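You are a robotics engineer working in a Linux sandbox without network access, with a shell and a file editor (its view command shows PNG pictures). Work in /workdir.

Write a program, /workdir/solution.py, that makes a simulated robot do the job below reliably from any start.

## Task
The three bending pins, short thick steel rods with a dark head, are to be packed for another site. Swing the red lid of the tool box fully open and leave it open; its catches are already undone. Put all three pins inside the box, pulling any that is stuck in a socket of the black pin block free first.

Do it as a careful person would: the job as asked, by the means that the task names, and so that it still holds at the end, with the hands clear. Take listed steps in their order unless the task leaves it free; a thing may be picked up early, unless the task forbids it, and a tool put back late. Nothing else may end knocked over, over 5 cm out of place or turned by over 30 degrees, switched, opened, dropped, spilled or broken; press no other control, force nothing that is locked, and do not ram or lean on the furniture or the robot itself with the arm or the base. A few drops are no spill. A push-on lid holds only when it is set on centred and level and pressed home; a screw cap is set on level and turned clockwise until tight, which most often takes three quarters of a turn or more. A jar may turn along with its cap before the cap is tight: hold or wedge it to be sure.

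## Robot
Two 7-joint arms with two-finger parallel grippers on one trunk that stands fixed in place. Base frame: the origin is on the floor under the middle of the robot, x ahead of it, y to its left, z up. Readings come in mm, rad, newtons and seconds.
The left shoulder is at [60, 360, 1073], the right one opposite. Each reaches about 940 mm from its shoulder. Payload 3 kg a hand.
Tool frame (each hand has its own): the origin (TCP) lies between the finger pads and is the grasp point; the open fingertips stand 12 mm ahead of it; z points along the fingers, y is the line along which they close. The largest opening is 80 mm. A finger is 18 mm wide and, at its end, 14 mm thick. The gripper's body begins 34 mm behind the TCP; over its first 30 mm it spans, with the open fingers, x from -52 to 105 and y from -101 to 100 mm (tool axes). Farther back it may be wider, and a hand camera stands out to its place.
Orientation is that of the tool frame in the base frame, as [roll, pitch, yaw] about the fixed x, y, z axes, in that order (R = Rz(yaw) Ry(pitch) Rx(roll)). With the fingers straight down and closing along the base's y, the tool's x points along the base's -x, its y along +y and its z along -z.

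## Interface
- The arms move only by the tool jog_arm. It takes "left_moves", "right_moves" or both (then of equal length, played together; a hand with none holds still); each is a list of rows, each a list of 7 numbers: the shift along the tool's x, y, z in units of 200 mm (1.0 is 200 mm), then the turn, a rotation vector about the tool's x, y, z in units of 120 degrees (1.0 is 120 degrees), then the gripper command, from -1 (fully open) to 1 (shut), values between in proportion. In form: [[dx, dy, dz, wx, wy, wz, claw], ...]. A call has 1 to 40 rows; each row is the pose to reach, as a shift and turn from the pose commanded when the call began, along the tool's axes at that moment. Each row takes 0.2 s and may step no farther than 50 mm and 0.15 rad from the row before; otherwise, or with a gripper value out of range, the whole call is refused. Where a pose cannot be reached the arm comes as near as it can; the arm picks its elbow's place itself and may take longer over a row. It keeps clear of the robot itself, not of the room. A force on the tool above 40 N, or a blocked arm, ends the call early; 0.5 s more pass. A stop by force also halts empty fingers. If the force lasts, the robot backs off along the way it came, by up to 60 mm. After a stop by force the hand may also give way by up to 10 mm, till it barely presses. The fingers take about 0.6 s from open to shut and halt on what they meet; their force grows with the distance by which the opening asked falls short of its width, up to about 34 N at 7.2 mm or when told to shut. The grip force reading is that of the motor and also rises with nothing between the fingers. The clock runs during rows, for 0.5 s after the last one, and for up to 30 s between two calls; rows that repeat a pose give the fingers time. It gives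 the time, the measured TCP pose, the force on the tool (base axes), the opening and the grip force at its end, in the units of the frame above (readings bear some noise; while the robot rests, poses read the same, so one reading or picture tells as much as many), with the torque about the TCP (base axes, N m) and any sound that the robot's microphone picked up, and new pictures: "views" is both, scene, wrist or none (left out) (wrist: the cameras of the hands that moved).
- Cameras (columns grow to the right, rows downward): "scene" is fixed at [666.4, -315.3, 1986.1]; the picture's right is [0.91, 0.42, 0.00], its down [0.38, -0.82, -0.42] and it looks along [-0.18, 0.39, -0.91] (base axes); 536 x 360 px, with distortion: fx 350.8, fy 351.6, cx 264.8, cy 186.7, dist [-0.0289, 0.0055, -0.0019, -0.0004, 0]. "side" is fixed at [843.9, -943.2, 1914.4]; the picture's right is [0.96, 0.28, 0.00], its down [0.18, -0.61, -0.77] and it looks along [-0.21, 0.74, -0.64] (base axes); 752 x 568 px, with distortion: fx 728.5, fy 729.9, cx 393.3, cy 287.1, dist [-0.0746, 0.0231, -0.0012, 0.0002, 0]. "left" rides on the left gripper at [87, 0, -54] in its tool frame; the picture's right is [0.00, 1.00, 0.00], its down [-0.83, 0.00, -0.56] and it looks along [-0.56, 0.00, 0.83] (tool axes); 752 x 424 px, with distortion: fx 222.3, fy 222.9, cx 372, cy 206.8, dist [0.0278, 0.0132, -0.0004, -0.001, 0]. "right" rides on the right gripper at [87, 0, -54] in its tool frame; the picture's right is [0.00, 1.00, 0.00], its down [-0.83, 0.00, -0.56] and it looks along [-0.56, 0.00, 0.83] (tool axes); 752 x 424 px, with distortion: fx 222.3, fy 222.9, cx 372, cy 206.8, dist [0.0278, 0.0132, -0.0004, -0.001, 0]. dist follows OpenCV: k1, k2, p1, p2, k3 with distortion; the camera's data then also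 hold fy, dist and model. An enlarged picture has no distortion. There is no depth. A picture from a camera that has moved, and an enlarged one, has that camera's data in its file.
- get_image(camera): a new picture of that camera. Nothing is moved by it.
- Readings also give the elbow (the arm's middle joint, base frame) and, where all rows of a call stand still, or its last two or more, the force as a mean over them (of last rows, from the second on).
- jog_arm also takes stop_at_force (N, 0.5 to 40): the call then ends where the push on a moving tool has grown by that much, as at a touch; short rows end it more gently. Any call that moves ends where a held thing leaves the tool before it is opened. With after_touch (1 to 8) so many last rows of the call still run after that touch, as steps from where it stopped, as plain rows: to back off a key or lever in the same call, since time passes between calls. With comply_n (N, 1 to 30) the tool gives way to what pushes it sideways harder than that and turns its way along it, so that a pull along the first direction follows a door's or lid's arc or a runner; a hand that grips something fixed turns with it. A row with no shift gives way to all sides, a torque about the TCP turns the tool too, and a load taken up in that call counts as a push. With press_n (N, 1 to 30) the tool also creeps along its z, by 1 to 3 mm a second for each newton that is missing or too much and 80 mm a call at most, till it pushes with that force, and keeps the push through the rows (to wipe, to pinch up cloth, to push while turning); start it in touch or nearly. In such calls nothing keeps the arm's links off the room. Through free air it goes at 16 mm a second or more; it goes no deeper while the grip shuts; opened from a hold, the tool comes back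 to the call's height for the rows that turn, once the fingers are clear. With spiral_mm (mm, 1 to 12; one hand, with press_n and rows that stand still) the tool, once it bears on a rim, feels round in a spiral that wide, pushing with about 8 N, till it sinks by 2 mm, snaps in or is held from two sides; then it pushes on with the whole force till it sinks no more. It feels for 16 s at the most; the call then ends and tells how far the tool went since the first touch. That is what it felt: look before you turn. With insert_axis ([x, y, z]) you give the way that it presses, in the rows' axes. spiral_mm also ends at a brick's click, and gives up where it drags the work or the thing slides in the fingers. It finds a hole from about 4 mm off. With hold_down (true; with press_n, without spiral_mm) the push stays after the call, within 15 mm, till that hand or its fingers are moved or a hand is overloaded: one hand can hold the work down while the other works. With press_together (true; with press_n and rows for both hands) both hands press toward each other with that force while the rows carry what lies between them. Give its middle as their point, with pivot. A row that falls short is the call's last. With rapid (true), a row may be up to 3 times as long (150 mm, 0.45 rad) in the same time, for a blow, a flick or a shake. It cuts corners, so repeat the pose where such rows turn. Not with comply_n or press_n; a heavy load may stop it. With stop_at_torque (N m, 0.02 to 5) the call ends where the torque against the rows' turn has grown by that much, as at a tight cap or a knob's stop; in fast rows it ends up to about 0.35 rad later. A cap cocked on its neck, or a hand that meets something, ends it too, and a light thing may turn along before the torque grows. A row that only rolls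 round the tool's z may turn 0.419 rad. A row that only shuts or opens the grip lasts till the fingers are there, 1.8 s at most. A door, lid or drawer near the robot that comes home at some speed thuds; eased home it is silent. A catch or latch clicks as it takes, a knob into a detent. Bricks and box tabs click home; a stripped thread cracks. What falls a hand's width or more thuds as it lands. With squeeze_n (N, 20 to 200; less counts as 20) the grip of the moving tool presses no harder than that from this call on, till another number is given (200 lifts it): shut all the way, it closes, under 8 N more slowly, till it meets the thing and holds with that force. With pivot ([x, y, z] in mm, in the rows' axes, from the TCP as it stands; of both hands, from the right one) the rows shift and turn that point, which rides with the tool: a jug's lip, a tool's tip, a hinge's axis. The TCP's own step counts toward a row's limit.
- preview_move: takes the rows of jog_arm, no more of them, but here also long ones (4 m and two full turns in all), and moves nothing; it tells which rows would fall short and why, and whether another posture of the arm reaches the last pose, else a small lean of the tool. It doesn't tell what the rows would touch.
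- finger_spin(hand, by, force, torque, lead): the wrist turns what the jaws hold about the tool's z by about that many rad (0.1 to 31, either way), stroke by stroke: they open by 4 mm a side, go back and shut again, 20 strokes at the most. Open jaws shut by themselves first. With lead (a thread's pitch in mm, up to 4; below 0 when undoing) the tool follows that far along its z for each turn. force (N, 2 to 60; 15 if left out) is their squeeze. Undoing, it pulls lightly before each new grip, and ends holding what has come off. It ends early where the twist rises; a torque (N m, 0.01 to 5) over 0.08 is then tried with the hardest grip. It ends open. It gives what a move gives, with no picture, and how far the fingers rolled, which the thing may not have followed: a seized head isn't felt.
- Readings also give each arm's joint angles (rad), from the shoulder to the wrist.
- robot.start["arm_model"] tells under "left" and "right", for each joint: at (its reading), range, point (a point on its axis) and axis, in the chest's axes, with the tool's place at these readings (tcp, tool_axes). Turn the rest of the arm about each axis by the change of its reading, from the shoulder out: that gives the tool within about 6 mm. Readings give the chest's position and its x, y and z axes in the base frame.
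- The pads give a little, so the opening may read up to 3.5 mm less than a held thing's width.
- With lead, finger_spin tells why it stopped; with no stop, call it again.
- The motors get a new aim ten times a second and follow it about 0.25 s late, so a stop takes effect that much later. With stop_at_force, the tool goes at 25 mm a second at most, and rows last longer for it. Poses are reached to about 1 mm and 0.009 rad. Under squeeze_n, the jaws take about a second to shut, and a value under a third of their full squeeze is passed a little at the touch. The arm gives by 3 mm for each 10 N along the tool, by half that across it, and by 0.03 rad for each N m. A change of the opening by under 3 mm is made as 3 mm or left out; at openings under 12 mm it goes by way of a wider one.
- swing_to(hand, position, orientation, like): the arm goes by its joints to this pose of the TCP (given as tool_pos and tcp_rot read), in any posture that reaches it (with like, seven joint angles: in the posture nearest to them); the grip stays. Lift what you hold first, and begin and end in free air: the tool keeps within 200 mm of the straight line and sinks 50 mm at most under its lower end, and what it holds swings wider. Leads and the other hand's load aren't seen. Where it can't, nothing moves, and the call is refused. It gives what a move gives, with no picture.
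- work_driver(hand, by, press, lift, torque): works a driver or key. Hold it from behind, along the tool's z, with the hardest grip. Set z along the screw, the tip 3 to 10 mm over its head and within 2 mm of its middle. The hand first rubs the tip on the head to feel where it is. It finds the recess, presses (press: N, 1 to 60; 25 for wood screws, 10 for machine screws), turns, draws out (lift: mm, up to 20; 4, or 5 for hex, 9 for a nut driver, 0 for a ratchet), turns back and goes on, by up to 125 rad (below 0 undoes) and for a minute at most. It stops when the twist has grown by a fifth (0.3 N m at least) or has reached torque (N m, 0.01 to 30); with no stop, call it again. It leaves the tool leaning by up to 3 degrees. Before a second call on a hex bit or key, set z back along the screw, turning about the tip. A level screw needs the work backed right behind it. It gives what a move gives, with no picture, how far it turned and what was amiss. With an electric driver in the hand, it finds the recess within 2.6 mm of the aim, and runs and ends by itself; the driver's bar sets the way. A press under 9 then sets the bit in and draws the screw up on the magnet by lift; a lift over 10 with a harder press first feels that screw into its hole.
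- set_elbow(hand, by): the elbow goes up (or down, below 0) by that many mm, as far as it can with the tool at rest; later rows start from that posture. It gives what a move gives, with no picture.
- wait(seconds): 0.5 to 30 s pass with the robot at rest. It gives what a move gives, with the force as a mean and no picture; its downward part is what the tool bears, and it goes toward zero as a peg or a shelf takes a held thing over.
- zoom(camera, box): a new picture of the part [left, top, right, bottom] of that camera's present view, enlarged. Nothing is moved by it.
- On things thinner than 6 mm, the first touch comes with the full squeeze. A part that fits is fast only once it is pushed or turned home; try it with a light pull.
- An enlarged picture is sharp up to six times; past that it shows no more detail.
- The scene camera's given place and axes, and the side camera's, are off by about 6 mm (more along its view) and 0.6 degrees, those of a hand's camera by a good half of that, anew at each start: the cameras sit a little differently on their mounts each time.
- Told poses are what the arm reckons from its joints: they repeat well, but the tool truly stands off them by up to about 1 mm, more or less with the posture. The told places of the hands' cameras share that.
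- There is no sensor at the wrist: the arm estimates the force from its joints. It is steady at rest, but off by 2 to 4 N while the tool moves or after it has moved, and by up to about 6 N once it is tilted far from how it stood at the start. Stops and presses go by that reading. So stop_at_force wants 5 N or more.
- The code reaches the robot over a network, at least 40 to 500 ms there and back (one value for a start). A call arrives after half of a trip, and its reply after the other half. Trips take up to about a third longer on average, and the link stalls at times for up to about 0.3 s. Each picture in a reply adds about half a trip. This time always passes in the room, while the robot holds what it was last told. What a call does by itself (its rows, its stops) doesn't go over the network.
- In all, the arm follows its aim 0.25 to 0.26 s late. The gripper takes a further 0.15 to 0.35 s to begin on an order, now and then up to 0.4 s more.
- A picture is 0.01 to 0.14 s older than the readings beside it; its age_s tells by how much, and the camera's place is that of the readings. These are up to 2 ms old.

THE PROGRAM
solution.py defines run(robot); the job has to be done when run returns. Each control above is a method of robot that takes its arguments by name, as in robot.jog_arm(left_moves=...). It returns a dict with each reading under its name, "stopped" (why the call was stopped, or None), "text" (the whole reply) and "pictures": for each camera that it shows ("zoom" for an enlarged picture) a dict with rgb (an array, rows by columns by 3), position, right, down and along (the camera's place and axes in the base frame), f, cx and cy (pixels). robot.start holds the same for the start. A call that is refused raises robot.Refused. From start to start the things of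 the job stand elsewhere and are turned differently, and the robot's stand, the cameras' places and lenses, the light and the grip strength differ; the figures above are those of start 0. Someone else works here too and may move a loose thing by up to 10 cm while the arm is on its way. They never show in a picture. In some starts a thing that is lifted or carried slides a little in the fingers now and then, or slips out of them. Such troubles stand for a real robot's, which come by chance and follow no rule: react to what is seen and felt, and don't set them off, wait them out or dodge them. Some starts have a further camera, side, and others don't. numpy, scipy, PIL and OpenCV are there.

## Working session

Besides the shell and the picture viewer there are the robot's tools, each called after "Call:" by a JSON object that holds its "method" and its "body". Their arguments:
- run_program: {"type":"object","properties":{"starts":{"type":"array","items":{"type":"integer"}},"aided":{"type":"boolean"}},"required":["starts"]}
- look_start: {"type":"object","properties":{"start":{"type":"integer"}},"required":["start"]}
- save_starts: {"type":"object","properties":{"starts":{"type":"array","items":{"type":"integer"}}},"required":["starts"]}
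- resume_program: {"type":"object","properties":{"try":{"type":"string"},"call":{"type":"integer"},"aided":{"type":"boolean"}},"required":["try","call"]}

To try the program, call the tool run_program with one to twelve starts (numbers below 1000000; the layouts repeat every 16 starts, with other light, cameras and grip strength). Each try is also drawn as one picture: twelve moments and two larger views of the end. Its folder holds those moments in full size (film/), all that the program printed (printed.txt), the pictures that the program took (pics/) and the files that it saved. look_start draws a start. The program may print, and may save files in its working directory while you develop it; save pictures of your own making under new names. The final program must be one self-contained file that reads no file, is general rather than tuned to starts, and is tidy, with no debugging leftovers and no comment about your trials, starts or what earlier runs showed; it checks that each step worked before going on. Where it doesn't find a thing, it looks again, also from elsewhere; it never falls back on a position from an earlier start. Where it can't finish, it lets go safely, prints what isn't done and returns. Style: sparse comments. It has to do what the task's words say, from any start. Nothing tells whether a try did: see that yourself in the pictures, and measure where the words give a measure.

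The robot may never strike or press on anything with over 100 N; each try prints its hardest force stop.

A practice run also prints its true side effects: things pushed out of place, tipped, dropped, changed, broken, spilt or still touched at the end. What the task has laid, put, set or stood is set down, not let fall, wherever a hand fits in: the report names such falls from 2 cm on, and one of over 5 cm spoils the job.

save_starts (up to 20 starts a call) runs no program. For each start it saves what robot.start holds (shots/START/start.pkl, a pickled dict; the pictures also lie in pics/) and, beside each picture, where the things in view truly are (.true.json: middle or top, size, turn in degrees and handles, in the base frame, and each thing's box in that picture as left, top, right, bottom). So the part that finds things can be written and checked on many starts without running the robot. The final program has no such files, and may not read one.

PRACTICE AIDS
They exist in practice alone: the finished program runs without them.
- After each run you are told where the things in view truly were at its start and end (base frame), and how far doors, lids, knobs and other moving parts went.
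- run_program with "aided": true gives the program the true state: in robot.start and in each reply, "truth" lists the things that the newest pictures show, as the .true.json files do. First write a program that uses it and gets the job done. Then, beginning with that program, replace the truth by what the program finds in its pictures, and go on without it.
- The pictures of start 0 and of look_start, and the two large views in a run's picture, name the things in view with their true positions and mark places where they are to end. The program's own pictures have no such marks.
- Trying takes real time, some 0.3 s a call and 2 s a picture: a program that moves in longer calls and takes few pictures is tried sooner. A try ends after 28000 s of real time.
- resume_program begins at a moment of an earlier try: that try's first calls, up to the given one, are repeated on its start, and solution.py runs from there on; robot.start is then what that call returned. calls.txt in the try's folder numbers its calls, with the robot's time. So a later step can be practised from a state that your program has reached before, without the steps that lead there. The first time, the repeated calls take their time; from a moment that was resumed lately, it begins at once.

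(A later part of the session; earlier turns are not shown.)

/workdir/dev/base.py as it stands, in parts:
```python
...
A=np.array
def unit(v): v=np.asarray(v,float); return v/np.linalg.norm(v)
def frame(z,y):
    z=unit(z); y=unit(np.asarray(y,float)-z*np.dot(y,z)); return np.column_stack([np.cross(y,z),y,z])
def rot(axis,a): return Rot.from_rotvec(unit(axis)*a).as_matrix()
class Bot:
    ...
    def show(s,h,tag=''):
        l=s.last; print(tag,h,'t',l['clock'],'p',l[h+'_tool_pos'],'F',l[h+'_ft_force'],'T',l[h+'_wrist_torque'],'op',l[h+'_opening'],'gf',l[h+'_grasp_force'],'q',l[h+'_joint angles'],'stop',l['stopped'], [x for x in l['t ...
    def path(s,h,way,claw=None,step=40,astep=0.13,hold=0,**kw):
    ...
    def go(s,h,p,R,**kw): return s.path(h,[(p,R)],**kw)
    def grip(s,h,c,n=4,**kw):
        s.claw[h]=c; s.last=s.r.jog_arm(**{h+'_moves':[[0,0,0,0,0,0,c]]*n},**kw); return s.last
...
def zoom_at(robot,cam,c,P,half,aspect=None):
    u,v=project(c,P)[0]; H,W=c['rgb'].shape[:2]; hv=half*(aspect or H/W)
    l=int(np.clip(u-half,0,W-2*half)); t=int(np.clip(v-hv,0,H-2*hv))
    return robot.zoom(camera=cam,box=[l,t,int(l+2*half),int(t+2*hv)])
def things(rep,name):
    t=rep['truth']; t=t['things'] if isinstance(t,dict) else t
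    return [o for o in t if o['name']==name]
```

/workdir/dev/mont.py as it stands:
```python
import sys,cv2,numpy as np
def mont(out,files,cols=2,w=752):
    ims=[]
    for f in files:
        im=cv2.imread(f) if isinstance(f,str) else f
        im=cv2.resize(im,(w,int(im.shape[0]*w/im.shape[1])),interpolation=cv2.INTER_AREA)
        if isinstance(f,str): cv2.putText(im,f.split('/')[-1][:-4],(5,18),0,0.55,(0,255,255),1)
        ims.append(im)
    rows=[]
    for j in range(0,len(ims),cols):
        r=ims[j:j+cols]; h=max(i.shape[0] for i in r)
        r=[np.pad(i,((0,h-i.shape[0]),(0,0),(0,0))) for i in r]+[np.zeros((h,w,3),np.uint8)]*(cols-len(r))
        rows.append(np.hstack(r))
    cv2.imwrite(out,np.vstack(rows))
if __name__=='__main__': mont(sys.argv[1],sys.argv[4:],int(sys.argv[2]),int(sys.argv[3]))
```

View /workdir/view/a.png

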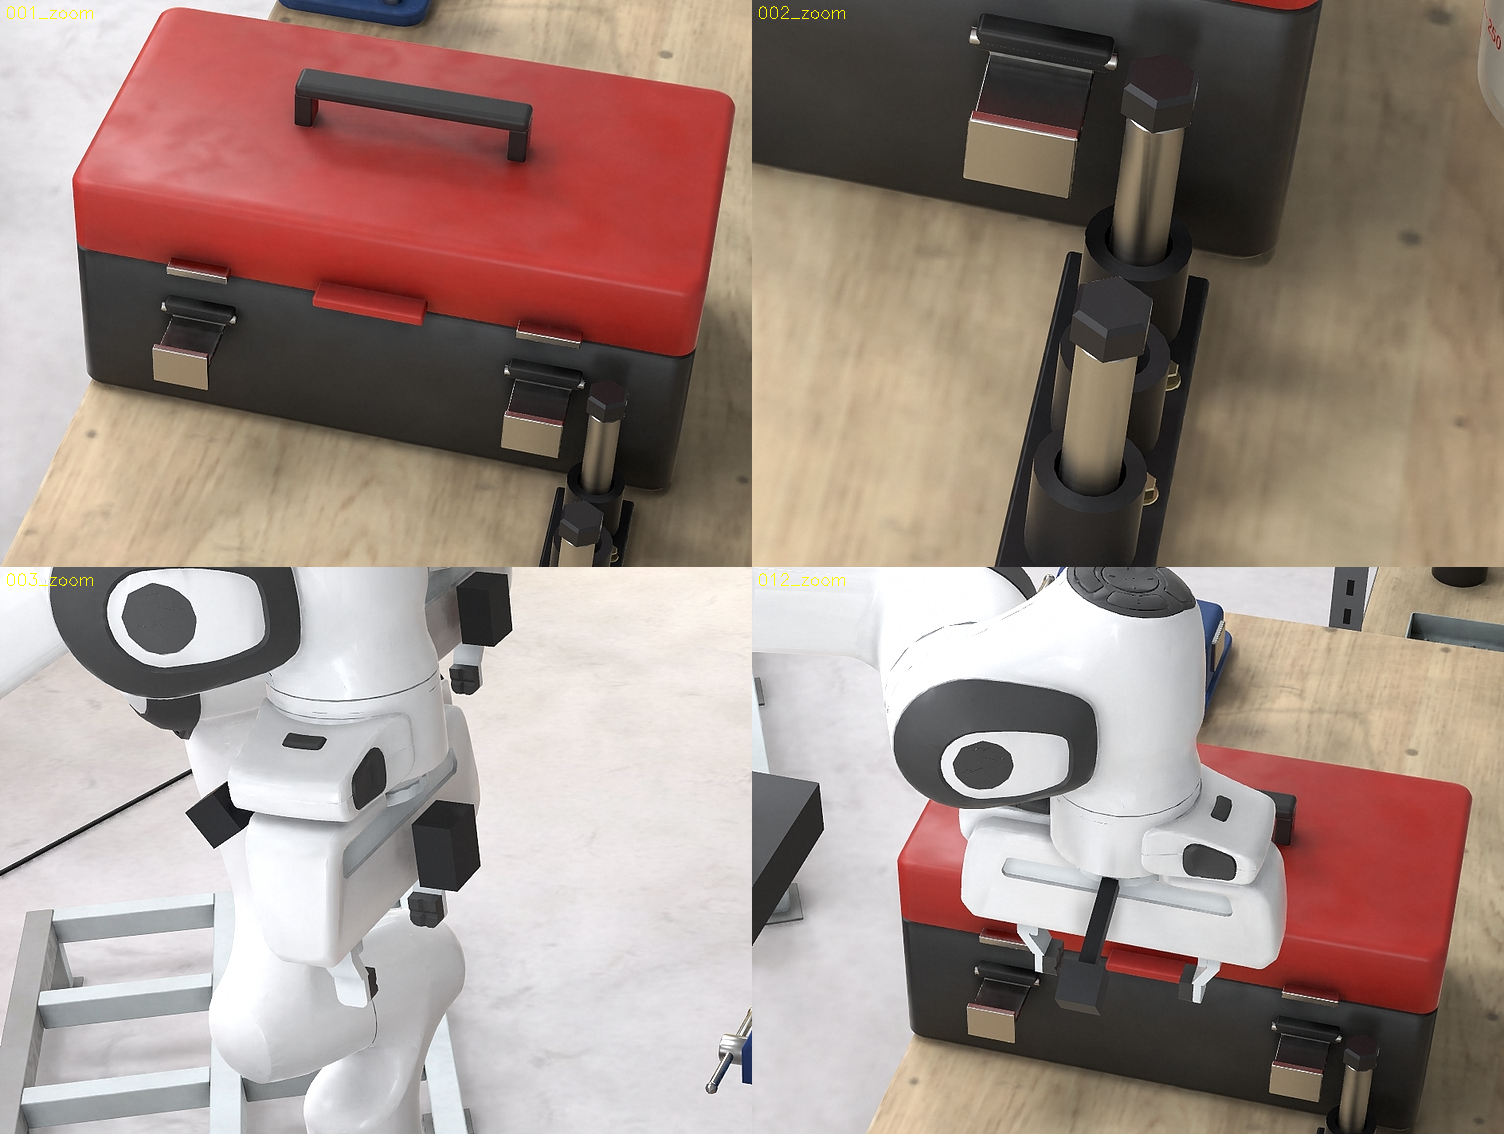

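View /workdir/view/b.png

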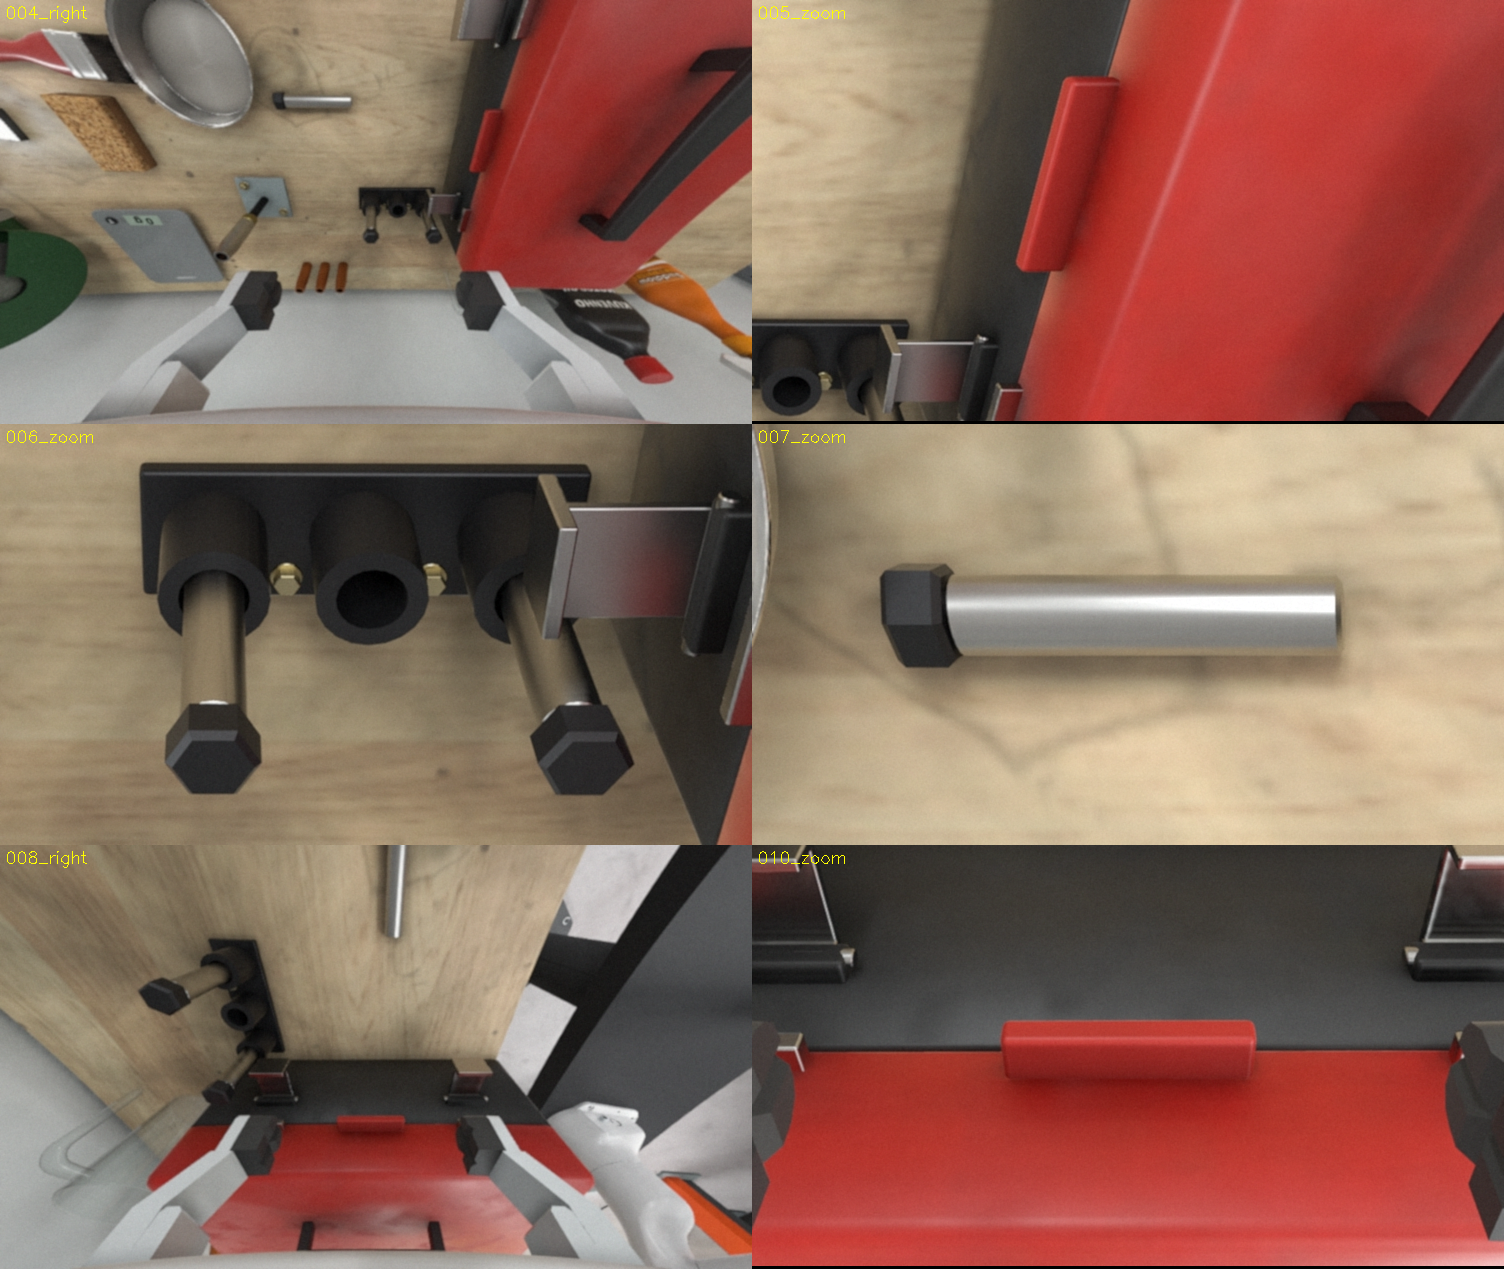

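```bash
cd /workdir; cat > dev/geo.py <<'EOF'
import json,cv2,numpy as np
np.set_printoptions(precision=1,suppress=True,linewidth=150)
def load(f):
    c=json.load(open(f+'.json')); c={k:(np.array(v) if isinstance(v,list) else v) for k,v in c.items()}
    c['rgb']=cv2.imread(f+'.png')[:,:,::-1].copy(); return c
def ray(c,uv):
    K=np.array([[c['f'],0,c['cx']],[0,c.get('fy',c['f']),c['cy']],[0,0,1.]])
    n=cv2.undistortPoints(np.array(uv,float).reshape(-1,1,2),K,np.array(c.get('dist',np.zeros(5)),float)).reshape(-1,2)
    d=n[:,:1]*c['right']+n[:,1:]*c['down']+c['along']; return d/np.linalg.norm(d,axis=1,keepdims=True)
def on(c,uv,ax,v):
    d=ray(c,uv); return c['position']+d*((v-c['position'][ax])/d[:,ax])[:,None]
def tri(*obs):
    M=np.zeros((3,3));b=np.zeros(3)
    for c,uv in obs:
        d=ray(c,[uv])[0];P=np.eye(3)-np.outer(d,d);M+=P;b+=P@c['position']
    return np.linalg.solve(M,b)
EOF
python3 - <<'EOF'
import sys; sys.path.insert(0,'dev')
from geo import *
p='runs/002_start0/pics/'
z5,z10,r4,r8,z1,z6,z7=[load(p+n) for n in ['005_zoom','010_zoom','004_right','008_right','001_zoom','006_zoom','007_zoom']]
print('tab top inner x-',tri((z5,(367,81)),(z10,(503,232))))
print('tab top inner x+',tri((z5,(308,270)),(z10,(254,234))))
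print('tab low outer x-',tri((z5,(312,78)),(z10,(502,176))))
print('tab low outer x+',tri((z5,(265,265)),(z10,(251,177))))
print('seam',on(z10,[(200,206),(600,206)],2,1024))
print('handle from side',on(z1,[(301,69),(532,104),(296,85),(530,120)],2,1110), on(z1,[(295,125),(310,126),(508,160),(526,161)],2,1078))
print('lid corners',on(z1,[(163,8),(735,95),(72,180),(700,295)],2,1076), on(z1,[(77,245),(693,354)],2,1024))
print('block',on(z6,[(141,41),(590,43),(145,170)],2,908))
for z in(950,953,956,960): print('sockets',z,on(z6,[(214,173),(372,175),(316,175),(428,175),(337,175),(407,175)],2,z))
print('head',on(z6,[(213,344),(585,345)],2,1023))
print('pin',on(z7,[(129,170),(200,195),(590,195),(400,153),(400,232)],2,911))
EOF
```

```text
tab top inner x- [ 607.6    9.  1028.5]
tab top inner x+ [ 678.6    8.8 1028.8]
tab low outer x- [ 608.2   -6.4 1021. ]
tab low outer x+ [ 679.9   -4.8 1020. ]
seam [[ 696.3    4.4 1024. ]
 [ 580.4    4.2 1024. ]]
handle from side [[ 567.    99.5 1110. ]
 [ 716.1  104.4 1110. ]
 [ 568.5   82.2 1110. ]
 [ 717.9   88.  1110. ]] [[ 568.3   81.7 1078. ]
 [ 577.8   83.4 1078. ]
 [ 707.    84.7 1078. ]
 [ 718.1   86.9 1078. ]]
lid corners [[ 444.5  185.1 1076. ]
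 [ 837.2  195.4 1076. ]
 [ 448.4   -8.2 1076. ]
 [ 839.    -5.  1076. ]] [[ 449.5  -10.6 1024. ]
 [ 841.1   -0.6 1024. ]]
block [[ 766.  -156.2  908. ]
 [ 766.5   -9.1  908. ]
 [ 817.4 -156.5  908. ]]
sockets 950 [[ 789.3 -132.2  950. ]
 [ 790.   -83.   950. ]
 [ 790.  -100.4  950. ]
 [ 790.   -65.6  950. ]
 [ 790.   -93.9  950. ]
 [ 790.   -72.1  950. ]]
sockets 953 [[ 787.2 -132.1  953. ]
 [ 787.9  -83.5  953. ]
 [ 787.9 -100.7  953. ]
 [ 787.9  -66.2  953. ]
 [ 787.9  -94.2  953. ]
 [ 787.9  -72.7  953. ]]
sockets 956 [[ 785.1 -132.1  956. ]
 [ 785.8  -83.9  956. ]
 [ 785.8 -101.   956. ]
 [ 785.8  -66.8  956. ]
 [ 785.8  -94.6  956. ]
 [ 785.8  -73.2  956. ]]
sockets 960 [[ 782.3 -132.1  960. ]
 [ 783.   -84.5  960. ]
 [ 783.  -101.4  960. ]
 [ 783.   -67.6  960. ]
 [ 783.   -95.   960. ]
 [ 783.   -73.9  960. ]]
head [[ 793.9 -132.2 1023. ]
 [ 794.1  -33.1 1023. ]]
pin [[ 610.7 -279.2  911. ]
 [ 616.5 -262.3  911. ]
 [ 616.4 -161.4  911. ]
 [ 606.7 -209.3  911. ]
 [ 625.4 -211.7  911. ]]
```

```bash
cd /workdir && cat > dev/probe2.py <<'EOF'
def run(robot):
    b=Bot(robot); s=robot.start
    lid=things(s,'tool box lid')[0]; piv=A(lid['pivot']); ax=unit(lid['axis']); tab=A(lid['handles'][0])
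    n=unit((tab-piv)*[1,1,0]); Z=A([0,0,1.]); ax=np.cross(n,Z)
    h='right'
    def hand(e):
        e=np.radians(e); z=-(n*np.cos(e)+Z*np.sin(e)); x=-n*np.sin(e)+Z*np.cos(e)
        return np.column_stack([x,np.cross(z,x),z])
    def pose(th,e):
        P=piv+rot(ax,np.radians(th))@(tab+n*2-piv); R=hand(e)
        return P-R@A([4,0,7.]),R
    def pic(P,half=90):
        c=s['pictures']['side']; r=zoom_at(robot,'side',c,P,half)
        print('   lid',[ (o['now'],o['pivot']) for o in things(r,'tool box lid')])
    p,R=pose(0,62)
    b.go(h,p-R[:,2]*150,R); b.go(h,p-R[:,2]*50,R,views='wrist'); b.show(h)
    b.go(h,p,R,stop_at_force=10); b.show(h,'at tab'); pic(p)
    b.grip(h,1,squeeze_n=20); b.show(h,'grip'); pic(p)
    E=lambda t:62+35*t/105
    for a,c in[(0,10),(10,30),(30,50),(50,70),(70,90),(90,100),(100,104)]:
        b.path(h,[pose(t,E(t)) for t in np.linspace(a,c,int(np.ceil((c-a)/4))+1)[1:]],hold=2); b.show(h,c); pic(b.pose(h)[0])
    b.grip(h,-1); b.show(h,'open')
    p,R=b.pose(h); b.go(h,p+Z*60,R,views='both'); pic(p,250)
    D=frame([0,0,-1],[0,1,0])
    pins=[o for o in things(s,'bending pin') if o['tilt']<10]
    for o in pins[:1]:
        P=A(o['centre']); P[2]=1003
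        b.go(h,[P[0]-100,P[1],1300],D)
        R=frame([0,0,-1],[-1,0,0])
        b.go(h,P+Z*100,R,views='wrist'); b.go(h,P,R,stop_at_force=10); b.show(h,'at pin')
        b.grip(h,1,squeeze_n=200); b.show(h,'grip'); pic(P,60)
        for k in range(1,9):
            p,_=b.pose(h); b.go(h,p+Z*(3*k),R,step=3,hold=2); b.show(h,f'pull {k}')
        pic(P,80)
EOF
cat dev/base.py dev/probe2.py > solution.py
```

```text
(no output)
```

Call:
{"method": "run_program", "body": {"starts": [5], "aided": true}}

```text
start 5: the program ran to its end; ended at 61 s after 37 calls; force stops 0; side effects: pin is still touched; picture: runs/003_start5/film.png
truly, at the start (base frame, mm): tool box lid middle [560.0, 232.0, 1067.0], turned to -0.0 degrees (shut 0.0, open 105.0); bending pin middle [748.0, -230.0, 965.0], turned 0.0 degrees; tool box middle [559.0, 234.0, 963.0], turned 15.0 degrees; bending pin middle [748.0, -130.0, 965.0], turned 0.0 degrees; bending pin middle [570.0, -317.0, 910.0], turned 0.0 degrees; left tool box catch middle [485.0, 77.0, 986.0], turned to 90.0 degrees (shut 0.0, open 90.0)
truly, at the end (base frame, mm): tool box lid middle [560.0, 233.0, 1067.0], turned to -0.0 degrees (shut 0.0, open 105.0); bending pin middle [749.0, -230.0, 1073.0], turned 0.0 degrees; tool box middle [560.0, 234.0, 963.0], turned 15.0 degrees; bending pin middle [748.0, -130.0, 965.0], turned 0.0 degrees; bending pin middle [570.0, -317.0, 910.0], turned 0.0 degrees; spattered gas nozzle middle [748.0, -440.0, 1022.0], turned 0.0 degrees; copper gas nozzle middle [948.0, -300.0, 936.0], turned 0.0 degrees; copper gas nozzle middle [948.0, -345.0, 936.0], turned 0.0 degrees; copper gas nozzle middle [948.0, -390.0, 936.0], turned 0.0 degrees; measuring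 jug middle [908.0, 20.0, 972.0], turned -70.0 degrees; steel parts dish middle [528.0, -460.0, 921.0], turned 0.0 degrees; right tool box catch middle [702.0, 135.0, 986.0], turned to 90.0 degrees (shut 0.0, open 90.0); left tool box catch middle [486.0, 77.0, 986.0], turned to 90.0 degrees (shut 0.0, open 90.0); masking tape middle [1003.0, -135.0, 1444.0], turned 80.0 degrees; spanner middle [1008.0, -464.0, 1399.0], turned 168.0 degrees
truly, parts that move: tool box lid turns from 0 (shut) to 105 (open) degrees: -0 at the start, -0 to 30.4 on the way, -0 at the end; left tool box catch turns from 0 (shut) to 90 (open) degrees: 90 at the start, 90 to 90 on the way, 90 at the end; right tool box catch turns from 0 (shut) to 90 (open) degrees: 90 at the start, 90 to 90 on the way, 90 at the end; vice jaw slides from 0 (shut) to 80 (open) mm: -0 at the start, -0 to -0 on the way, -0 at the end; anti-spatter spray bottle trigger turns from 0 (shut) to 20 (open) degrees: -0 at the start, -0 to -0 on the way, -0 at the end; vice screw bar turns from 0 (shut) to 200 (open) degrees: -0 at the start, -0 to -0 on the way, -0 at the end
5, 1.25, 0.07, 1.262, 2.054] stop None []
   lid [(30.3, [532.0, 337.0, 1024.0])]
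100 right t 23.1 p [581.9, 149.4, 1146.9] F [-1.8, -1.5, -3.6] T [-0.25, 0.23, -0.2] op 69.9 gf 18.3 q [0.396, 0.52, 0.435, 1.25, 0.07, 1.262, 2.054] stop None []
   lid [(30.3, [532.0, 337.0, 1024.0])]
104 right t 24.6 p [581.9, 149.4, 1146.9] F [-1.8, -1.4, -3.5] T [-0.26, 0.27, -0.17] op 69.9 gf 18.0 q [0.396, 0.52, 0.435, 1.25, 0.07, 1.262, 2.054] stop None []
   lid [(30.3, [532.0, 337.0, 1024.0])]
open right t 27.1 p [582.8, 149.1, 1147.6] F [0.9, 0.3, -0.7] T [-0.16, 0.15, -0.12] op 80.0 gf 0.0 q [0.396, 0.515, 0.433, 1.255, 0.066, 1.253, 2.053] stop None ['heard: thud']
   lid [(-0.0, [532.0, 338.0, 1024.0])]
at pin right t 40.4 p [748.0, -230.2, 1003.2] F [-0.7, 0.0, 0.2] T [-0.03, -0.07, 0.06] op 80.0 gf 0.0 q [-0.202, 0.586, 0.503, 1.485, -0.298, 1.148, -1.213] stop None []
grip right t 42.8 p [747.9, -229.9, 1003.1] F [-0.9, -0.1, 0.0] T [-0.04, -0.09, 0.05] op 25.7 gf 35.3 q [-0.202, 0.585, 0.503, 1.485, -0.298, 1.147, -1.213] stop None []
   lid [(-0.0, [532.0, 338.0, 1024.0])]
pull 1 right t 44.8 p [748.2, -230.1, 1005.3] F [-0.6, -0.8, -4.2] T [-0.03, -0.06, 0.07] op 25.7 gf 35.6 q [-0.209, 0.585, 0.506, 1.484, -0.291, 1.15, -1.227] stop None []
pull 2 right t 46.4 p [748.4, -230.2, 1012.1] F [0.7, -0.1, -6.1] T [-0.16, 0.11, -0.01] op 25.7 gf 35.1 q [-0.204, 0.578, 0.504, 1.473, -0.295, 1.166, -1.225] stop None []
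pull 3 right t 48.2 p [748.1, -229.3, 1021.3] F [-1.2, -1.5, -5.5] T [0.0, -0.15, -0.02] op 25.7 gf 35.0 q [-0.202, 0.571, 0.508, 1.461, -0.29, 1.185, -1.227] stop None []
pull 4 right t 50.3 p [748.4, -229.9, 1033.0] F [0.5, -1.2, -4.6] T [0.04, 0.03, -0.09] op 25.7 gf 35.4 q [-0.202, 0.564, 0.51, 1.443, -0.284, 1.21, -1.232] stop None []
pull 5 right t 52.5 p [748.8, -229.8, 1047.9] F [1.1, -0.3, -5.2] T [-0.09, 0.22, -0.12] op 25.7 gf 34.6 q [-0.201, 0.555, 0.511, 1.415, -0.278, 1.243, -1.236] stop None []
pull 6 right t 54.9 p [748.6, -230.0, 1065.9] F [0.9, 0.6, -4.1] T [-0.18, 0.17, -0.17] op 25.7 gf 34.9 q [-0.199, 0.545, 0.515, 1.386, -0.265, 1.281, -1.239] stop None []
pull 7 right t 57.5 p [748.8, -230.2, 1086.6] F [0.9, 0.1, -5.0] T [0.07, 0.15, -0.05] op 25.7 gf 34.6 q [-0.194, 0.538, 0.517, 1.34, -0.26, 1.33, -1.244] stop None []
pull 8 right t 60.4 p [748.6, -229.8, 1111.1] F [1.7, -0.7, -5.2] T [0.02, 0.2, -0.07] op 25.7 gf 35.5 q [-0.18, 0.534, 0.515, 1.281, -0.262, 1.393, -1.246] stop None []
   lid [(-0.0, [532.0, 338.0, 1024.0])]
```

```bash
cd /workdir/runs/003_start5; cut -c1-260 printed.txt | head -24; ls pics | grep png | tr '\n' ' '; cd pics; python3 /workdir/dev/mont.py /workdir/view/a.png 3 500 $(ls *zoom.png | head -6)
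```

```text
 right t 5.9 p [596.8, 94.0, 1077.0] F [0.3, 0.9, 0.4] T [-0.22, 0.13, -0.01] op 80.0 gf 0.0 q [0.393, 0.403, 0.251, 1.595, 0.426, 1.021, 1.724] stop None []
at tab right t 8.8 p [591.9, 116.8, 1035.1] F [0.5, -1.2, 0.3] T [-0.03, 0.08, -0.03] op 80.0 gf 0.0 q [0.428, 0.468, 0.258, 1.606, 0.422, 0.934, 1.728] stop None []
   lid [(-0.0, [532.0, 337.0, 1024.0])]
grip right t 11.7 p [591.4, 116.8, 1034.7] F [-0.4, -1.2, 0.0] T [0.01, -0.22, -0.23] op 69.9 gf 17.8 q [0.428, 0.468, 0.258, 1.607, 0.422, 0.934, 1.726] stop None []
   lid [(-0.0, [532.0, 338.0, 1024.0])]
10 right t 14.0 p [590.1, 120.9, 1071.8] F [0.8, 0.5, -6.0] T [-0.3, 0.24, -0.13] op 69.9 gf 18.3 q [0.463, 0.445, 0.234, 1.534, 0.344, 1.026, 1.815] stop None []
   lid [(9.5, [532.0, 337.0, 1024.0])]
30 right t 17.2 p [582.1, 148.8, 1145.9] F [-0.6, -0.5, -4.4] T [-0.2, 0.25, -0.17] op 69.9 gf 17.9 q [0.394, 0.517, 0.435, 1.255, 0.07, 1.26, 2.054] stop None []
   lid [(30.0, [532.0, 337.0, 1024.0])]
50 right t 18.7 p [581.8, 149.6, 1147.3] F [-2.4, -1.9, -4.0] T [-0.24, 0.25, -0.17] op 69.9 gf 18.3 q [0.398, 0.52, 0.433, 1.246, 0.066, 1.265, 2.056] stop None []
   lid [(30.3, [532.0, 337.0, 1024.0])]
70 right t 20.2 p [581.9, 149.4, 1146.9] F [-1.9, -1.8, -3.5] T [-0.26, 0.3, -0.1] op 69.9 gf 18.2 q [0.396, 0.52, 0.435, 1.25, 0.07, 1.262, 2.054] stop None []
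   lid [(30.3, [532.0, 337.0, 1024.0])]
90 right t 21.6 p [581.9, 149.4, 1146.9] F [-1.9, -1.7, -3.5] T [-0.26, 0.26, -0.17] op 69.9 gf 18.3 q [0.396, 0.52, 0.435, 1.25, 0.07, 1.262, 2.054] stop None []
   lid [(30.3, [532.0, 337.0, 1024.0])]
100 right t 23.1 p [581.9, 149.4, 1146.9] F [-1.8, -1.5, -3.6] T [-0.25, 0.23, -0.2] op 69.9 gf 18.3 q [0.396, 0.52, 0.435, 1.25, 0.07, 1.262, 2.054] stop None []
   lid [(30.3, [532.0, 337.0, 1024.0])]
104 right t 24.6 p [581.9, 149.4, 1146.9] F [-1.8, -1.4, -3.5] T [-0.26, 0.27, -0.17] op 69.9 gf 18.0 q [0.396, 0.52, 0.435, 1.25, 0.07, 1.262, 2.054] stop None []
   lid [(30.3, [532.0, 337.0, 1024.0])]
open right t 27.1 p [582.8, 149.1, 1147.6] F [0.9, 0.3, -0.7] T [-0.16, 0.15, -0.12] op 80.0 gf 0.0 q [0.396, 0.515, 0.433, 1.255, 0.066, 1.253, 2.053] stop None ['heard: thud']
   lid [(-0.0, [532.0, 338.0, 1024.0])]
at pin right t 40.4 p [748.0, -230.2, 1003.2] F [-0.7, 0.0, 0.2] T [-0.03, -0.07, 0.06] op 80.0 gf 0.0 q [-0.202, 0.586, 0.503, 1.485, -0.298, 1.148, -1.213] stop None []
grip right t 42.8 p [747.9, -229.9, 1003.1] F [-0.9, -0.1, 0.0] T [-0.04, -0.09, 0.05] op 25.7 gf 35.3 q [-0.202, 0.585, 0.503, 1.485, -0.298, 1.147, -1.213] stop None []
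   lid [(-0.0, [532.0, 338.0, 1024.0])]
000_left.png 000_right.png 000_scene.png 000_side.png 002_right.png 005_zoom.png 008_zoom.png 010_zoom.png 013_zoom.png 015_zoom.png 017_zoom.png 019_zoom.png 022_zoom.png 024_zoom.png 026_right.png 026_scene.png 027_zoom.png 029_right.png 034_zoom.png 046_zoom.png 
```

View /workdir/view/a.png

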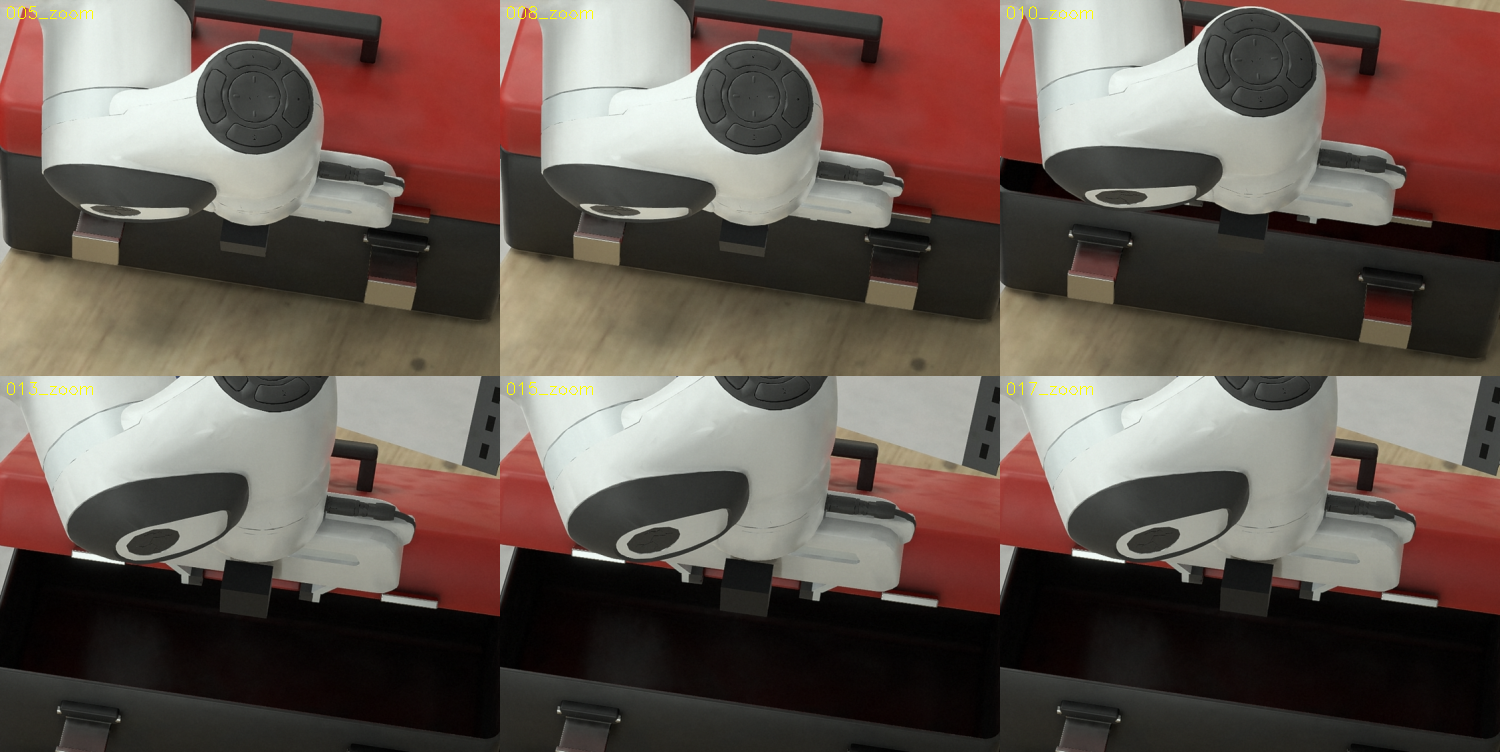

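```bash
cd /workdir && cat > dev/kin0.py <<'EOF'
def skew(a): return A([[0,-a[2],a[1]],[a[2],0,-a[0]],[-a[1],a[0],0.]])
class Chain:
    def __init__(s,start,side):
        m=start['arm_model'][side]; C=A(start['chest axes']).T; o=A(start['chest position'])
        s.q0=A(m['at']); s.lo,s.hi=A(m['range']).T
        s.point=A(m['point'])@C.T+o; s.axis=A([unit(a) for a in m['axis']])@C.T
        s.p0=C@m['tcp']+o; s.R0=Rot.from_matrix(C@A(m['tool_axes']).T).as_matrix()
        s.K=A([skew(a) for a in s.axis]); s.K2=s.K@s.K
    def links(s,Q):
        d=(Q-s.q0)[...,None,None]; J=np.eye(3)+np.sin(d)*s.K+(1-np.cos(d))*s.K2
        t=s.point-(J@s.point[:,:,None])[...,0]
        for i in range(1,7):
            t[:,i]=t[:,i-1]+(J[:,i-1]@t[:,i,:,None])[...,0]; J[:,i]=J[:,i-1]@J[:,i]
        return J,t
    def fk(s,Q):
        J,t=s.links(np.atleast_2d(Q)); return J[:,6]@s.p0+t[:,6],J[:,6]@s.R0
    def ik(s,Q,p,R,its=30):
        Q=np.array(np.atleast_2d(Q),float)
        for _ in range(its):
            J,t=s.links(Q); tp=J[:,6]@s.p0+t[:,6]
            e=np.hstack([(p-tp)/300,Rot.from_matrix(R@(J[:,6]@s.R0).transpose(0,2,1)).as_rotvec()])
            ax=(J@s.axis[:,:,None])[...,0]; pt=(J@s.point[:,:,None])[...,0]+t
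            M=np.concatenate([np.cross(ax,tp[:,None]-pt)/300,ax],2)
            dq=(M@np.linalg.solve(M.transpose(0,2,1)@M+1e-3*np.eye(6),e[...,None]))[...,0]
            Q=np.clip(Q+dq/np.maximum(1,np.abs(dq).max(1,keepdims=True)/0.4),s.lo,s.hi)
        return Q,np.linalg.norm(e,axis=1)
EOF
cat > dev/probe3.py <<'EOF'
def run(robot):
    b=Bot(robot); s=robot.start; h='right'; k=Chain(s,h); log=[]
    q=lambda:A(b.last[h+'_joint angles'])
    D=frame([0,0,-1],[0,1,0])
    def go(p,R):
        p0,R0=b.pose(h); qq=q(); w=Rot.from_matrix(R0.T@R).as_rotvec(); q0=qq
        for t in np.linspace(0,1,21)[1:]: qq=k.ik(qq,p0+(A(p)-p0)*t,R0@Rot.from_rotvec(w*t).as_matrix(),4)[0][0]
        t0=b.last['clock']; b.go(h,p,R); log.append((q0,q()))
        print('pred',qq,'got',q(),'fkerr',k.fk(q())[0][0]-b.pose(h)[0],'perr',b.pose(h)[0]-p,'dt',round(b.last['clock']-t0,1),b.last[h+'_elbow'])
    b.go('left',[250,420,1400],D)
    for q1 in (None,-0.5,1.2):
        if q1 is not None:
            seed=q(); 
            for _ in range(30):
                seed[0]+=np.clip(q1-seed[0],-.15,.15); seed=k.ik(seed,A([450,-200,1300.]),D,5)[0][0]
            t0=b.last['clock']
            b.last=robot.swing_to(hand=h,position=[450,-200,1300],orientation=Rot.from_matrix(D).as_euler('xyz').tolist(),like=seed.tolist())
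            print('swing',seed,q(),b.last['clock']-t0,b.pose(h)[0]); print(b.last['text'][-300:])
        go([450,-200,1300],D); go([450,-200,1301],D); go([450,-200,1200],D); go([620,-200,1200],D); go([500,-50,1200],D)
        go([500,-50,1200],rot([0,0,1],1.2)@D); go([500,-50,1200],rot([1,0,0],0.4)@D);  go([450,-200,1300],D)
EOF
cat dev/base.py dev/kin0.py dev/probe3.py > solution.py
```

```text
(no output)
```

Call:
{"method": "run_program", "body": {"starts": [5]}}

```text
start 5: the program ran to its end; ended at 53 s after 27 calls; force stops 0; side effects: none; picture: runs/004_start5/film.png
truly, at the start (base frame, mm): tool box lid middle [560.0, 232.0, 1067.0], turned to -0.0 degrees (shut 0.0, open 105.0); bending pin middle [748.0, -230.0, 965.0], turned 0.0 degrees; tool box middle [559.0, 234.0, 963.0], turned 15.0 degrees; bending pin middle [748.0, -130.0, 965.0], turned 0.0 degrees; bending pin middle [570.0, -317.0, 910.0], turned 0.0 degrees; left tool box catch middle [485.0, 77.0, 986.0], turned to 90.0 degrees (shut 0.0, open 90.0)
truly, at the end (base frame, mm): tool box lid middle [560.0, 232.0, 1067.0], turned to -0.0 degrees (shut 0.0, open 105.0); bending pin middle [748.0, -230.0, 965.0], turned 0.0 degrees; tool box middle [559.0, 234.0, 963.0], turned 15.0 degrees; bending pin middle [748.0, -130.0, 965.0], turned 0.0 degrees; bending pin middle [570.0, -317.0, 910.0], turned 0.0 degrees; left tool box catch middle [485.0, 77.0, 986.0], turned to 90.0 degrees (shut 0.0, open 90.0)
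truly, parts that move: tool box lid turns from 0 (shut) to 105 (open) degrees: -0 at the start, -0 to -0 on the way, -0 at the end; left tool box catch turns from 0 (shut) to 90 (open) degrees: 90 at the start, 90 to 90 on the way, 90 at the end; right tool box catch turns from 0 (shut) to 90 (open) degrees: 90 at the start, 90 to 90 on the way, 90 at the end
.4   0.53] got [-0.43 -0.15  0.98  1.83  0.12  1.4   0.52] fkerr [-0.09  0.51  0.42] perr [ 0.3 -0.6 -0.8] dt 1.8 [88.1, -297.9, 1392.0]
pred [-0.32 -0.13  0.88  1.83  0.1   1.4  -0.66] got [-0.29 -0.12  0.85  1.83  0.09  1.4  -0.66] fkerr [ 0.36 -0.59  0.08] perr [ 0.6  0.3 -0.2] dt 2.8 [93.9, -305.0, 1392.9]
pred [-0.37 -0.29  0.78  2.02  0.61  1.23  0.22] got [-0.39 -0.29  0.79  2.01  0.61  1.24  0.22] fkerr [ 0.07  0.06 -0.52] perr [-0.2 -0.7  0.2] dt 2.9 [49.0, -292.0, 1391.9]
pred [-0.46 -0.51  0.6   1.88  0.28  1.69  0.12] got [-0.46 -0.52  0.6   1.89  0.28  1.68  0.11] fkerr [-0.12  0.22  0.08] perr [-0.5  0.9 -0.5] dt 1.9 [-7.4, -275.1, 1380.9]
swing [ 1.2  -0.5  -0.58  1.88 -0.27  1.69  0.65] [ 1.13 -0.48 -0.53  1.88 -0.24  1.67  0.62] 3.6000000000000014 [ 449.8 -199.5 1299.9]
.6]
right_wrist_torque: [0.05, 0.15, -0.01]
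right_opening: 80.0
right_grasp_force: 0.2
right_joint angles: [1.129, -0.478, -0.534, 1.881, -0.239, 1.674, 0.62]
right_elbow: [63.2, -452.2, 1386.1]
chest position: [0.2, 0.1, 1073.0]
chest axes: [[1.0, 0.0, 0.0], [0.0, 1.0, -0.0001], [0.0, 0.0001, 1.0]]
pred [ 1.13 -0.48 -0.53  1.88 -0.24  1.68  0.62] got [ 1.13 -0.47 -0.54  1.88 -0.23  1.68  0.61] fkerr [ 0.64 -0.19 -0.43] perr [ 0.  -0.6 -0.1] dt 1.1 [62.9, -450.8, 1386.8]
pred [ 1.13 -0.48 -0.53  1.88 -0.24  1.68  0.62] got [ 1.13 -0.48 -0.53  1.88 -0.24  1.68  0.62] fkerr [ 0.13 -0.37 -0.45] perr [-0.1  0.  -0.1] dt 1.1 [62.8, -452.2, 1386.1]
pred [ 1.1  -0.54 -0.56  2.18 -0.28  1.44  0.65] got [ 1.1  -0.54 -0.56  2.18 -0.28  1.43  0.65] fkerr [0.21 0.33 0.06] perr [-0.5 -0.3  0.2] dt 1.4 [52.9, -470.9, 1380.0]
pred [ 1.11  0.1  -0.88  1.66  0.08  1.42  0.23] got [ 1.06  0.1  -0.83  1.65  0.07  1.43  0.23] fkerr [ 0.86 -0.68 -0.58] perr [ 0.3 -0.6 -0.1] dt 1.9 [154.9, -313.9, 1382.0]
pred [ 1.26 -0.1  -0.62  1.83 -0.06  1.39  0.66] got [ 1.22 -0.09 -0.58  1.83 -0.05  1.39  0.66] fkerr [ 0.29 -0.66 -0.19] perr [ 0.9  1.2 -0.9] dt 1.9 [116.1, -337.1, 1393.9]
pred [ 1.28 -0.1  -0.63  1.83 -0.06  1.39 -0.54] got [ 1.35 -0.1  -0.7   1.82 -0.06  1.4  -0.54] fkerr [ 0.46 -0.83 -0.28] perr [ 0.4  0.  -0.1] dt 2.8 [118.9, -341.1, 1393.9]
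pred [ 1.24 -0.26 -0.65  2.05  0.2   1.09  0.51] got [ 1.25 -0.27 -0.66  2.05  0.19  1.09  0.52] fkerr [ 0.83 -0.55 -0.2 ] perr [-0.4 -0.6  0.1] dt 2.9 [102.1, -394.9, 1395.0]
pred [ 1.1  -0.47 -0.52  1.88 -0.23  1.67  0.61] got [ 1.1  -0.47 -0.51  1.89 -0.22  1.66  0.61] fkerr [-0.03  1.05 -0.74] perr [ 0.6  0.  -0.6] dt 1.8 [59.9, -448.8, 1387.0]
```

```bash
cd /workdir; cut -c1-230 $(ls -d runs/* | tail -1)/printed.txt
```

```text
pred [ 0.29 -0.39  0.07  1.89  0.03  1.64  0.36] got [ 0.29 -0.39  0.08  1.88  0.03  1.65  0.36] fkerr [ 0.56  0.5  -0.51] perr [-0.7  0.4  0.3] dt 1.6 [16.9, -366.1, 1397.0]
pred [ 0.29 -0.39  0.08  1.88  0.03  1.65  0.36] got [ 0.29 -0.39  0.08  1.89  0.02  1.64  0.36] fkerr [ 0.55 -0.7   0.19] perr [0.3 0.6 0. ] dt 1.0 [16.0, -365.8, 1396.0]
pred [ 0.29 -0.44  0.08  2.19  0.04  1.39  0.36] got [ 0.29 -0.44  0.08  2.19  0.04  1.39  0.35] fkerr [0.69 0.29 0.54] perr [-0.9 -0.3 -0.5] dt 1.4 [-0.0, -371.0, 1394.0]
pred [ 0.24  0.06  0.04  1.66 -0.    1.42  0.28] got [ 0.23  0.07  0.04  1.65 -0.    1.43  0.28] fkerr [ 0.5   0.21 -0.42] perr [ 0.7 -1.   0.7] dt 1.9 [160.8, -332.0, 1381.8]
pred [ 0.39 -0.08  0.21  1.83  0.02  1.39  0.6 ] got [ 0.39 -0.07  0.21  1.82  0.02  1.4   0.61] fkerr [ 0.17 -0.25  0.11] perr [ 0.2  1.  -0.9] dt 1.8 [105.3, -322.0, 1394.0]
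pred [ 0.43 -0.08  0.18  1.83  0.01  1.39 -0.6 ] got [ 0.42 -0.08  0.18  1.83  0.01  1.39 -0.6 ] fkerr [ 0.53 -0.36  0.64] perr [ 0.1 -0.7 -0.2] dt 2.8 [104.1, -324.0, 1395.1]
pred [ 0.35 -0.2   0.15  2.03  0.42  1.14  0.35] got [ 0.34 -0.2   0.15  2.04  0.42  1.14  0.35] fkerr [ 0.63 -0.1   0.23] perr [-0.2  0.1  0.2] dt 2.9 [70.8, -342.9, 1399.0]
pred [ 0.24 -0.39  0.11  1.89  0.04  1.65  0.35] got [ 0.24 -0.4   0.11  1.89  0.04  1.64  0.34] fkerr [-0.75 -0.03  0.12] perr [ 1.  -0.5  0.4] dt 1.8 [13.0, -362.0, 1396.0]
swing [-0.5  -0.52  0.63  1.87  0.3   1.7   0.1 ] [-0.46 -0.51  0.6   1.88  0.28  1.69  0.11] 2.1999999999999993 [ 450.1 -200.4 1299.7]
 0.0, -0.6]
right_wrist_torque: [-0.08, -0.01, -0.09]
right_opening: 80.0
right_grasp_force: 0.1
right_joint angles: [-0.457, -0.51, 0.6, 1.878, 0.279, 1.688, 0.113]
right_elbow: [-4.1, -276.0, 1382.1]
chest position: [0.2, 0.0, 1073.0]
chest axes: [[1.0, 0.0, 0.0], [0.0, 1.0, 0.0], [0.0, 0.0, 1.0]]
pred [-0.46 -0.51  0.6   1.88  0.28  1.69  0.12] got [-0.46 -0.5   0.6   1.87  0.28  1.7   0.13] fkerr [ 0.44 -0.38  0.02] perr [-0.2  0.4  0.2] dt 1.0 [-3.0, -276.8, 1383.0]
pred [-0.46 -0.51  0.6   1.87  0.28  1.69  0.12] got [-0.46 -0.51  0.6   1.87  0.28  1.69  0.12] fkerr [ 0.35 -0.38  0.25] perr [0.2 0.2 0. ] dt 1.1 [-4.1, -277.1, 1382.0]
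pred [-0.43 -0.57  0.63  2.17  0.33  1.45  0.09] got [-0.43 -0.57  0.63  2.17  0.33  1.46  0.09] fkerr [0.01 0.33 0.15] perr [-0.6  0.  -0.3] dt 1.4 [-23.9, -268.0, 1375.1]
pred [-0.53  0.09  0.85  1.66 -0.07  1.42  0.33] got [-0.5   0.09  0.82  1.65 -0.07  1.42  0.32] fkerr [0.5  0.68 0.16] perr [-0.3  1.2  1.1] dt 1.9 [164.0, -348.2, 1382.0]
pred [-0.39 -0.14  0.94  1.83  0.11  1.4   0.53] got [-0.43 -0.15  0.98  1.83  0.12  1.4   0.52] fkerr [-0.09  0.51  0.42] perr [ 0.3 -0.6 -0.8] dt 1.8 [88.1, -297.9, 1392.0]
pred [-0.32 -0.13  0.88  1.83  0.1   1.4  -0.66] got [-0.29 -0.12  0.85  1.83  0.09  1.4  -0.66] fkerr [ 0.36 -0.59  0.08] perr [ 0.6  0.3 -0.2] dt 2.8 [93.9, -305.0, 1392.9]
pred [-0.37 -0.29  0.78  2.02  0.61  1.23  0.22] got [-0.39 -0.29  0.79  2.01  0.61  1.24  0.22] fkerr [ 0.07  0.06 -0.52] perr [-0.2 -0.7  0.2] dt 2.9 [49.0, -292.0, 1391.9]
pred [-0.46 -0.51  0.6   1.88  0.28  1.69  0.12] got [-0.46 -0.52  0.6   1.89  0.28  1.68  0.11] fkerr [-0.12  0.22  0.08] perr [-0.5  0.9 -0.5] dt 1.9 [-7.4, -275.1, 1380.9]
swing [ 1.2  -0.5  -0.58  1.88 -0.27  1.69  0.65] [ 1.13 -0.48 -0.53  1.88 -0.24  1.67  0.62] 3.6000000000000014 [ 449.8 -199.5 1299.9]
.6]
right_wrist_torque: [0.05, 0.15, -0.01]
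right_opening: 80.0
right_grasp_force: 0.2
right_joint angles: [1.129, -0.478, -0.534, 1.881, -0.239, 1.674, 0.62]
right_elbow: [63.2, -452.2, 1386.1]
chest position: [0.2, 0.1, 1073.0]
chest axes: [[1.0, 0.0, 0.0], [0.0, 1.0, -0.0001], [0.0, 0.0001, 1.0]]
pred [ 1.13 -0.48 -0.53  1.88 -0.24  1.68  0.62] got [ 1.13 -0.47 -0.54  1.88 -0.23  1.68  0.61] fkerr [ 0.64 -0.19 -0.43] perr [ 0.  -0.6 -0.1] dt 1.1 [62.9, -450.8, 1386.8]
pred [ 1.13 -0.48 -0.53  1.88 -0.24  1.68  0.62] got [ 1.13 -0.48 -0.53  1.88 -0.24  1.68  0.62] fkerr [ 0.13 -0.37 -0.45] perr [-0.1  0.  -0.1] dt 1.1 [62.8, -452.2, 1386.1]
pred [ 1.1  -0.54 -0.56  2.18 -0.28  1.44  0.65] got [ 1.1  -0.54 -0.56  2.18 -0.28  1.43  0.65] fkerr [0.21 0.33 0.06] perr [-0.5 -0.3  0.2] dt 1.4 [52.9, -470.9, 1380.0]
pred [ 1.11  0.1  -0.88  1.66  0.08  1.42  0.23] got [ 1.06  0.1  -0.83  1.65  0.07  1.43  0.23] fkerr [ 0.86 -0.68 -0.58] perr [ 0.3 -0.6 -0.1] dt 1.9 [154.9, -313.9, 1382.0]
pred [ 1.26 -0.1  -0.62  1.83 -0.06  1.39  0.66] got [ 1.22 -0.09 -0.58  1.83 -0.05  1.39  0.66] fkerr [ 0.29 -0.66 -0.19] perr [ 0.9  1.2 -0.9] dt 1.9 [116.1, -337.1, 1393.9]
pred [ 1.28 -0.1  -0.63  1.83 -0.06  1.39 -0.54] got [ 1.35 -0.1  -0.7   1.82 -0.06  1.4  -0.54] fkerr [ 0.46 -0.83 -0.28] perr [ 0.4  0.  -0.1] dt 2.8 [118.9, -341.1, 1393.9]
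pred [ 1.24 -0.26 -0.65  2.05  0.2   1.09  0.51] got [ 1.25 -0.27 -0.66  2.05  0.19  1.09  0.52] fkerr [ 0.83 -0.55 -0.2 ] perr [-0.4 -0.6  0.1] dt 2.9 [102.1, -394.9, 1395.0]
pred [ 1.1  -0.47 -0.52  1.88 -0.23  1.67  0.61] got [ 1.1  -0.47 -0.51  1.89 -0.22  1.66  0.61] fkerr [-0.03  1.05 -0.74] perr [ 0.6  0.  -0.6] dt 1.8 [59.9, -448.8, 1387.0]
```

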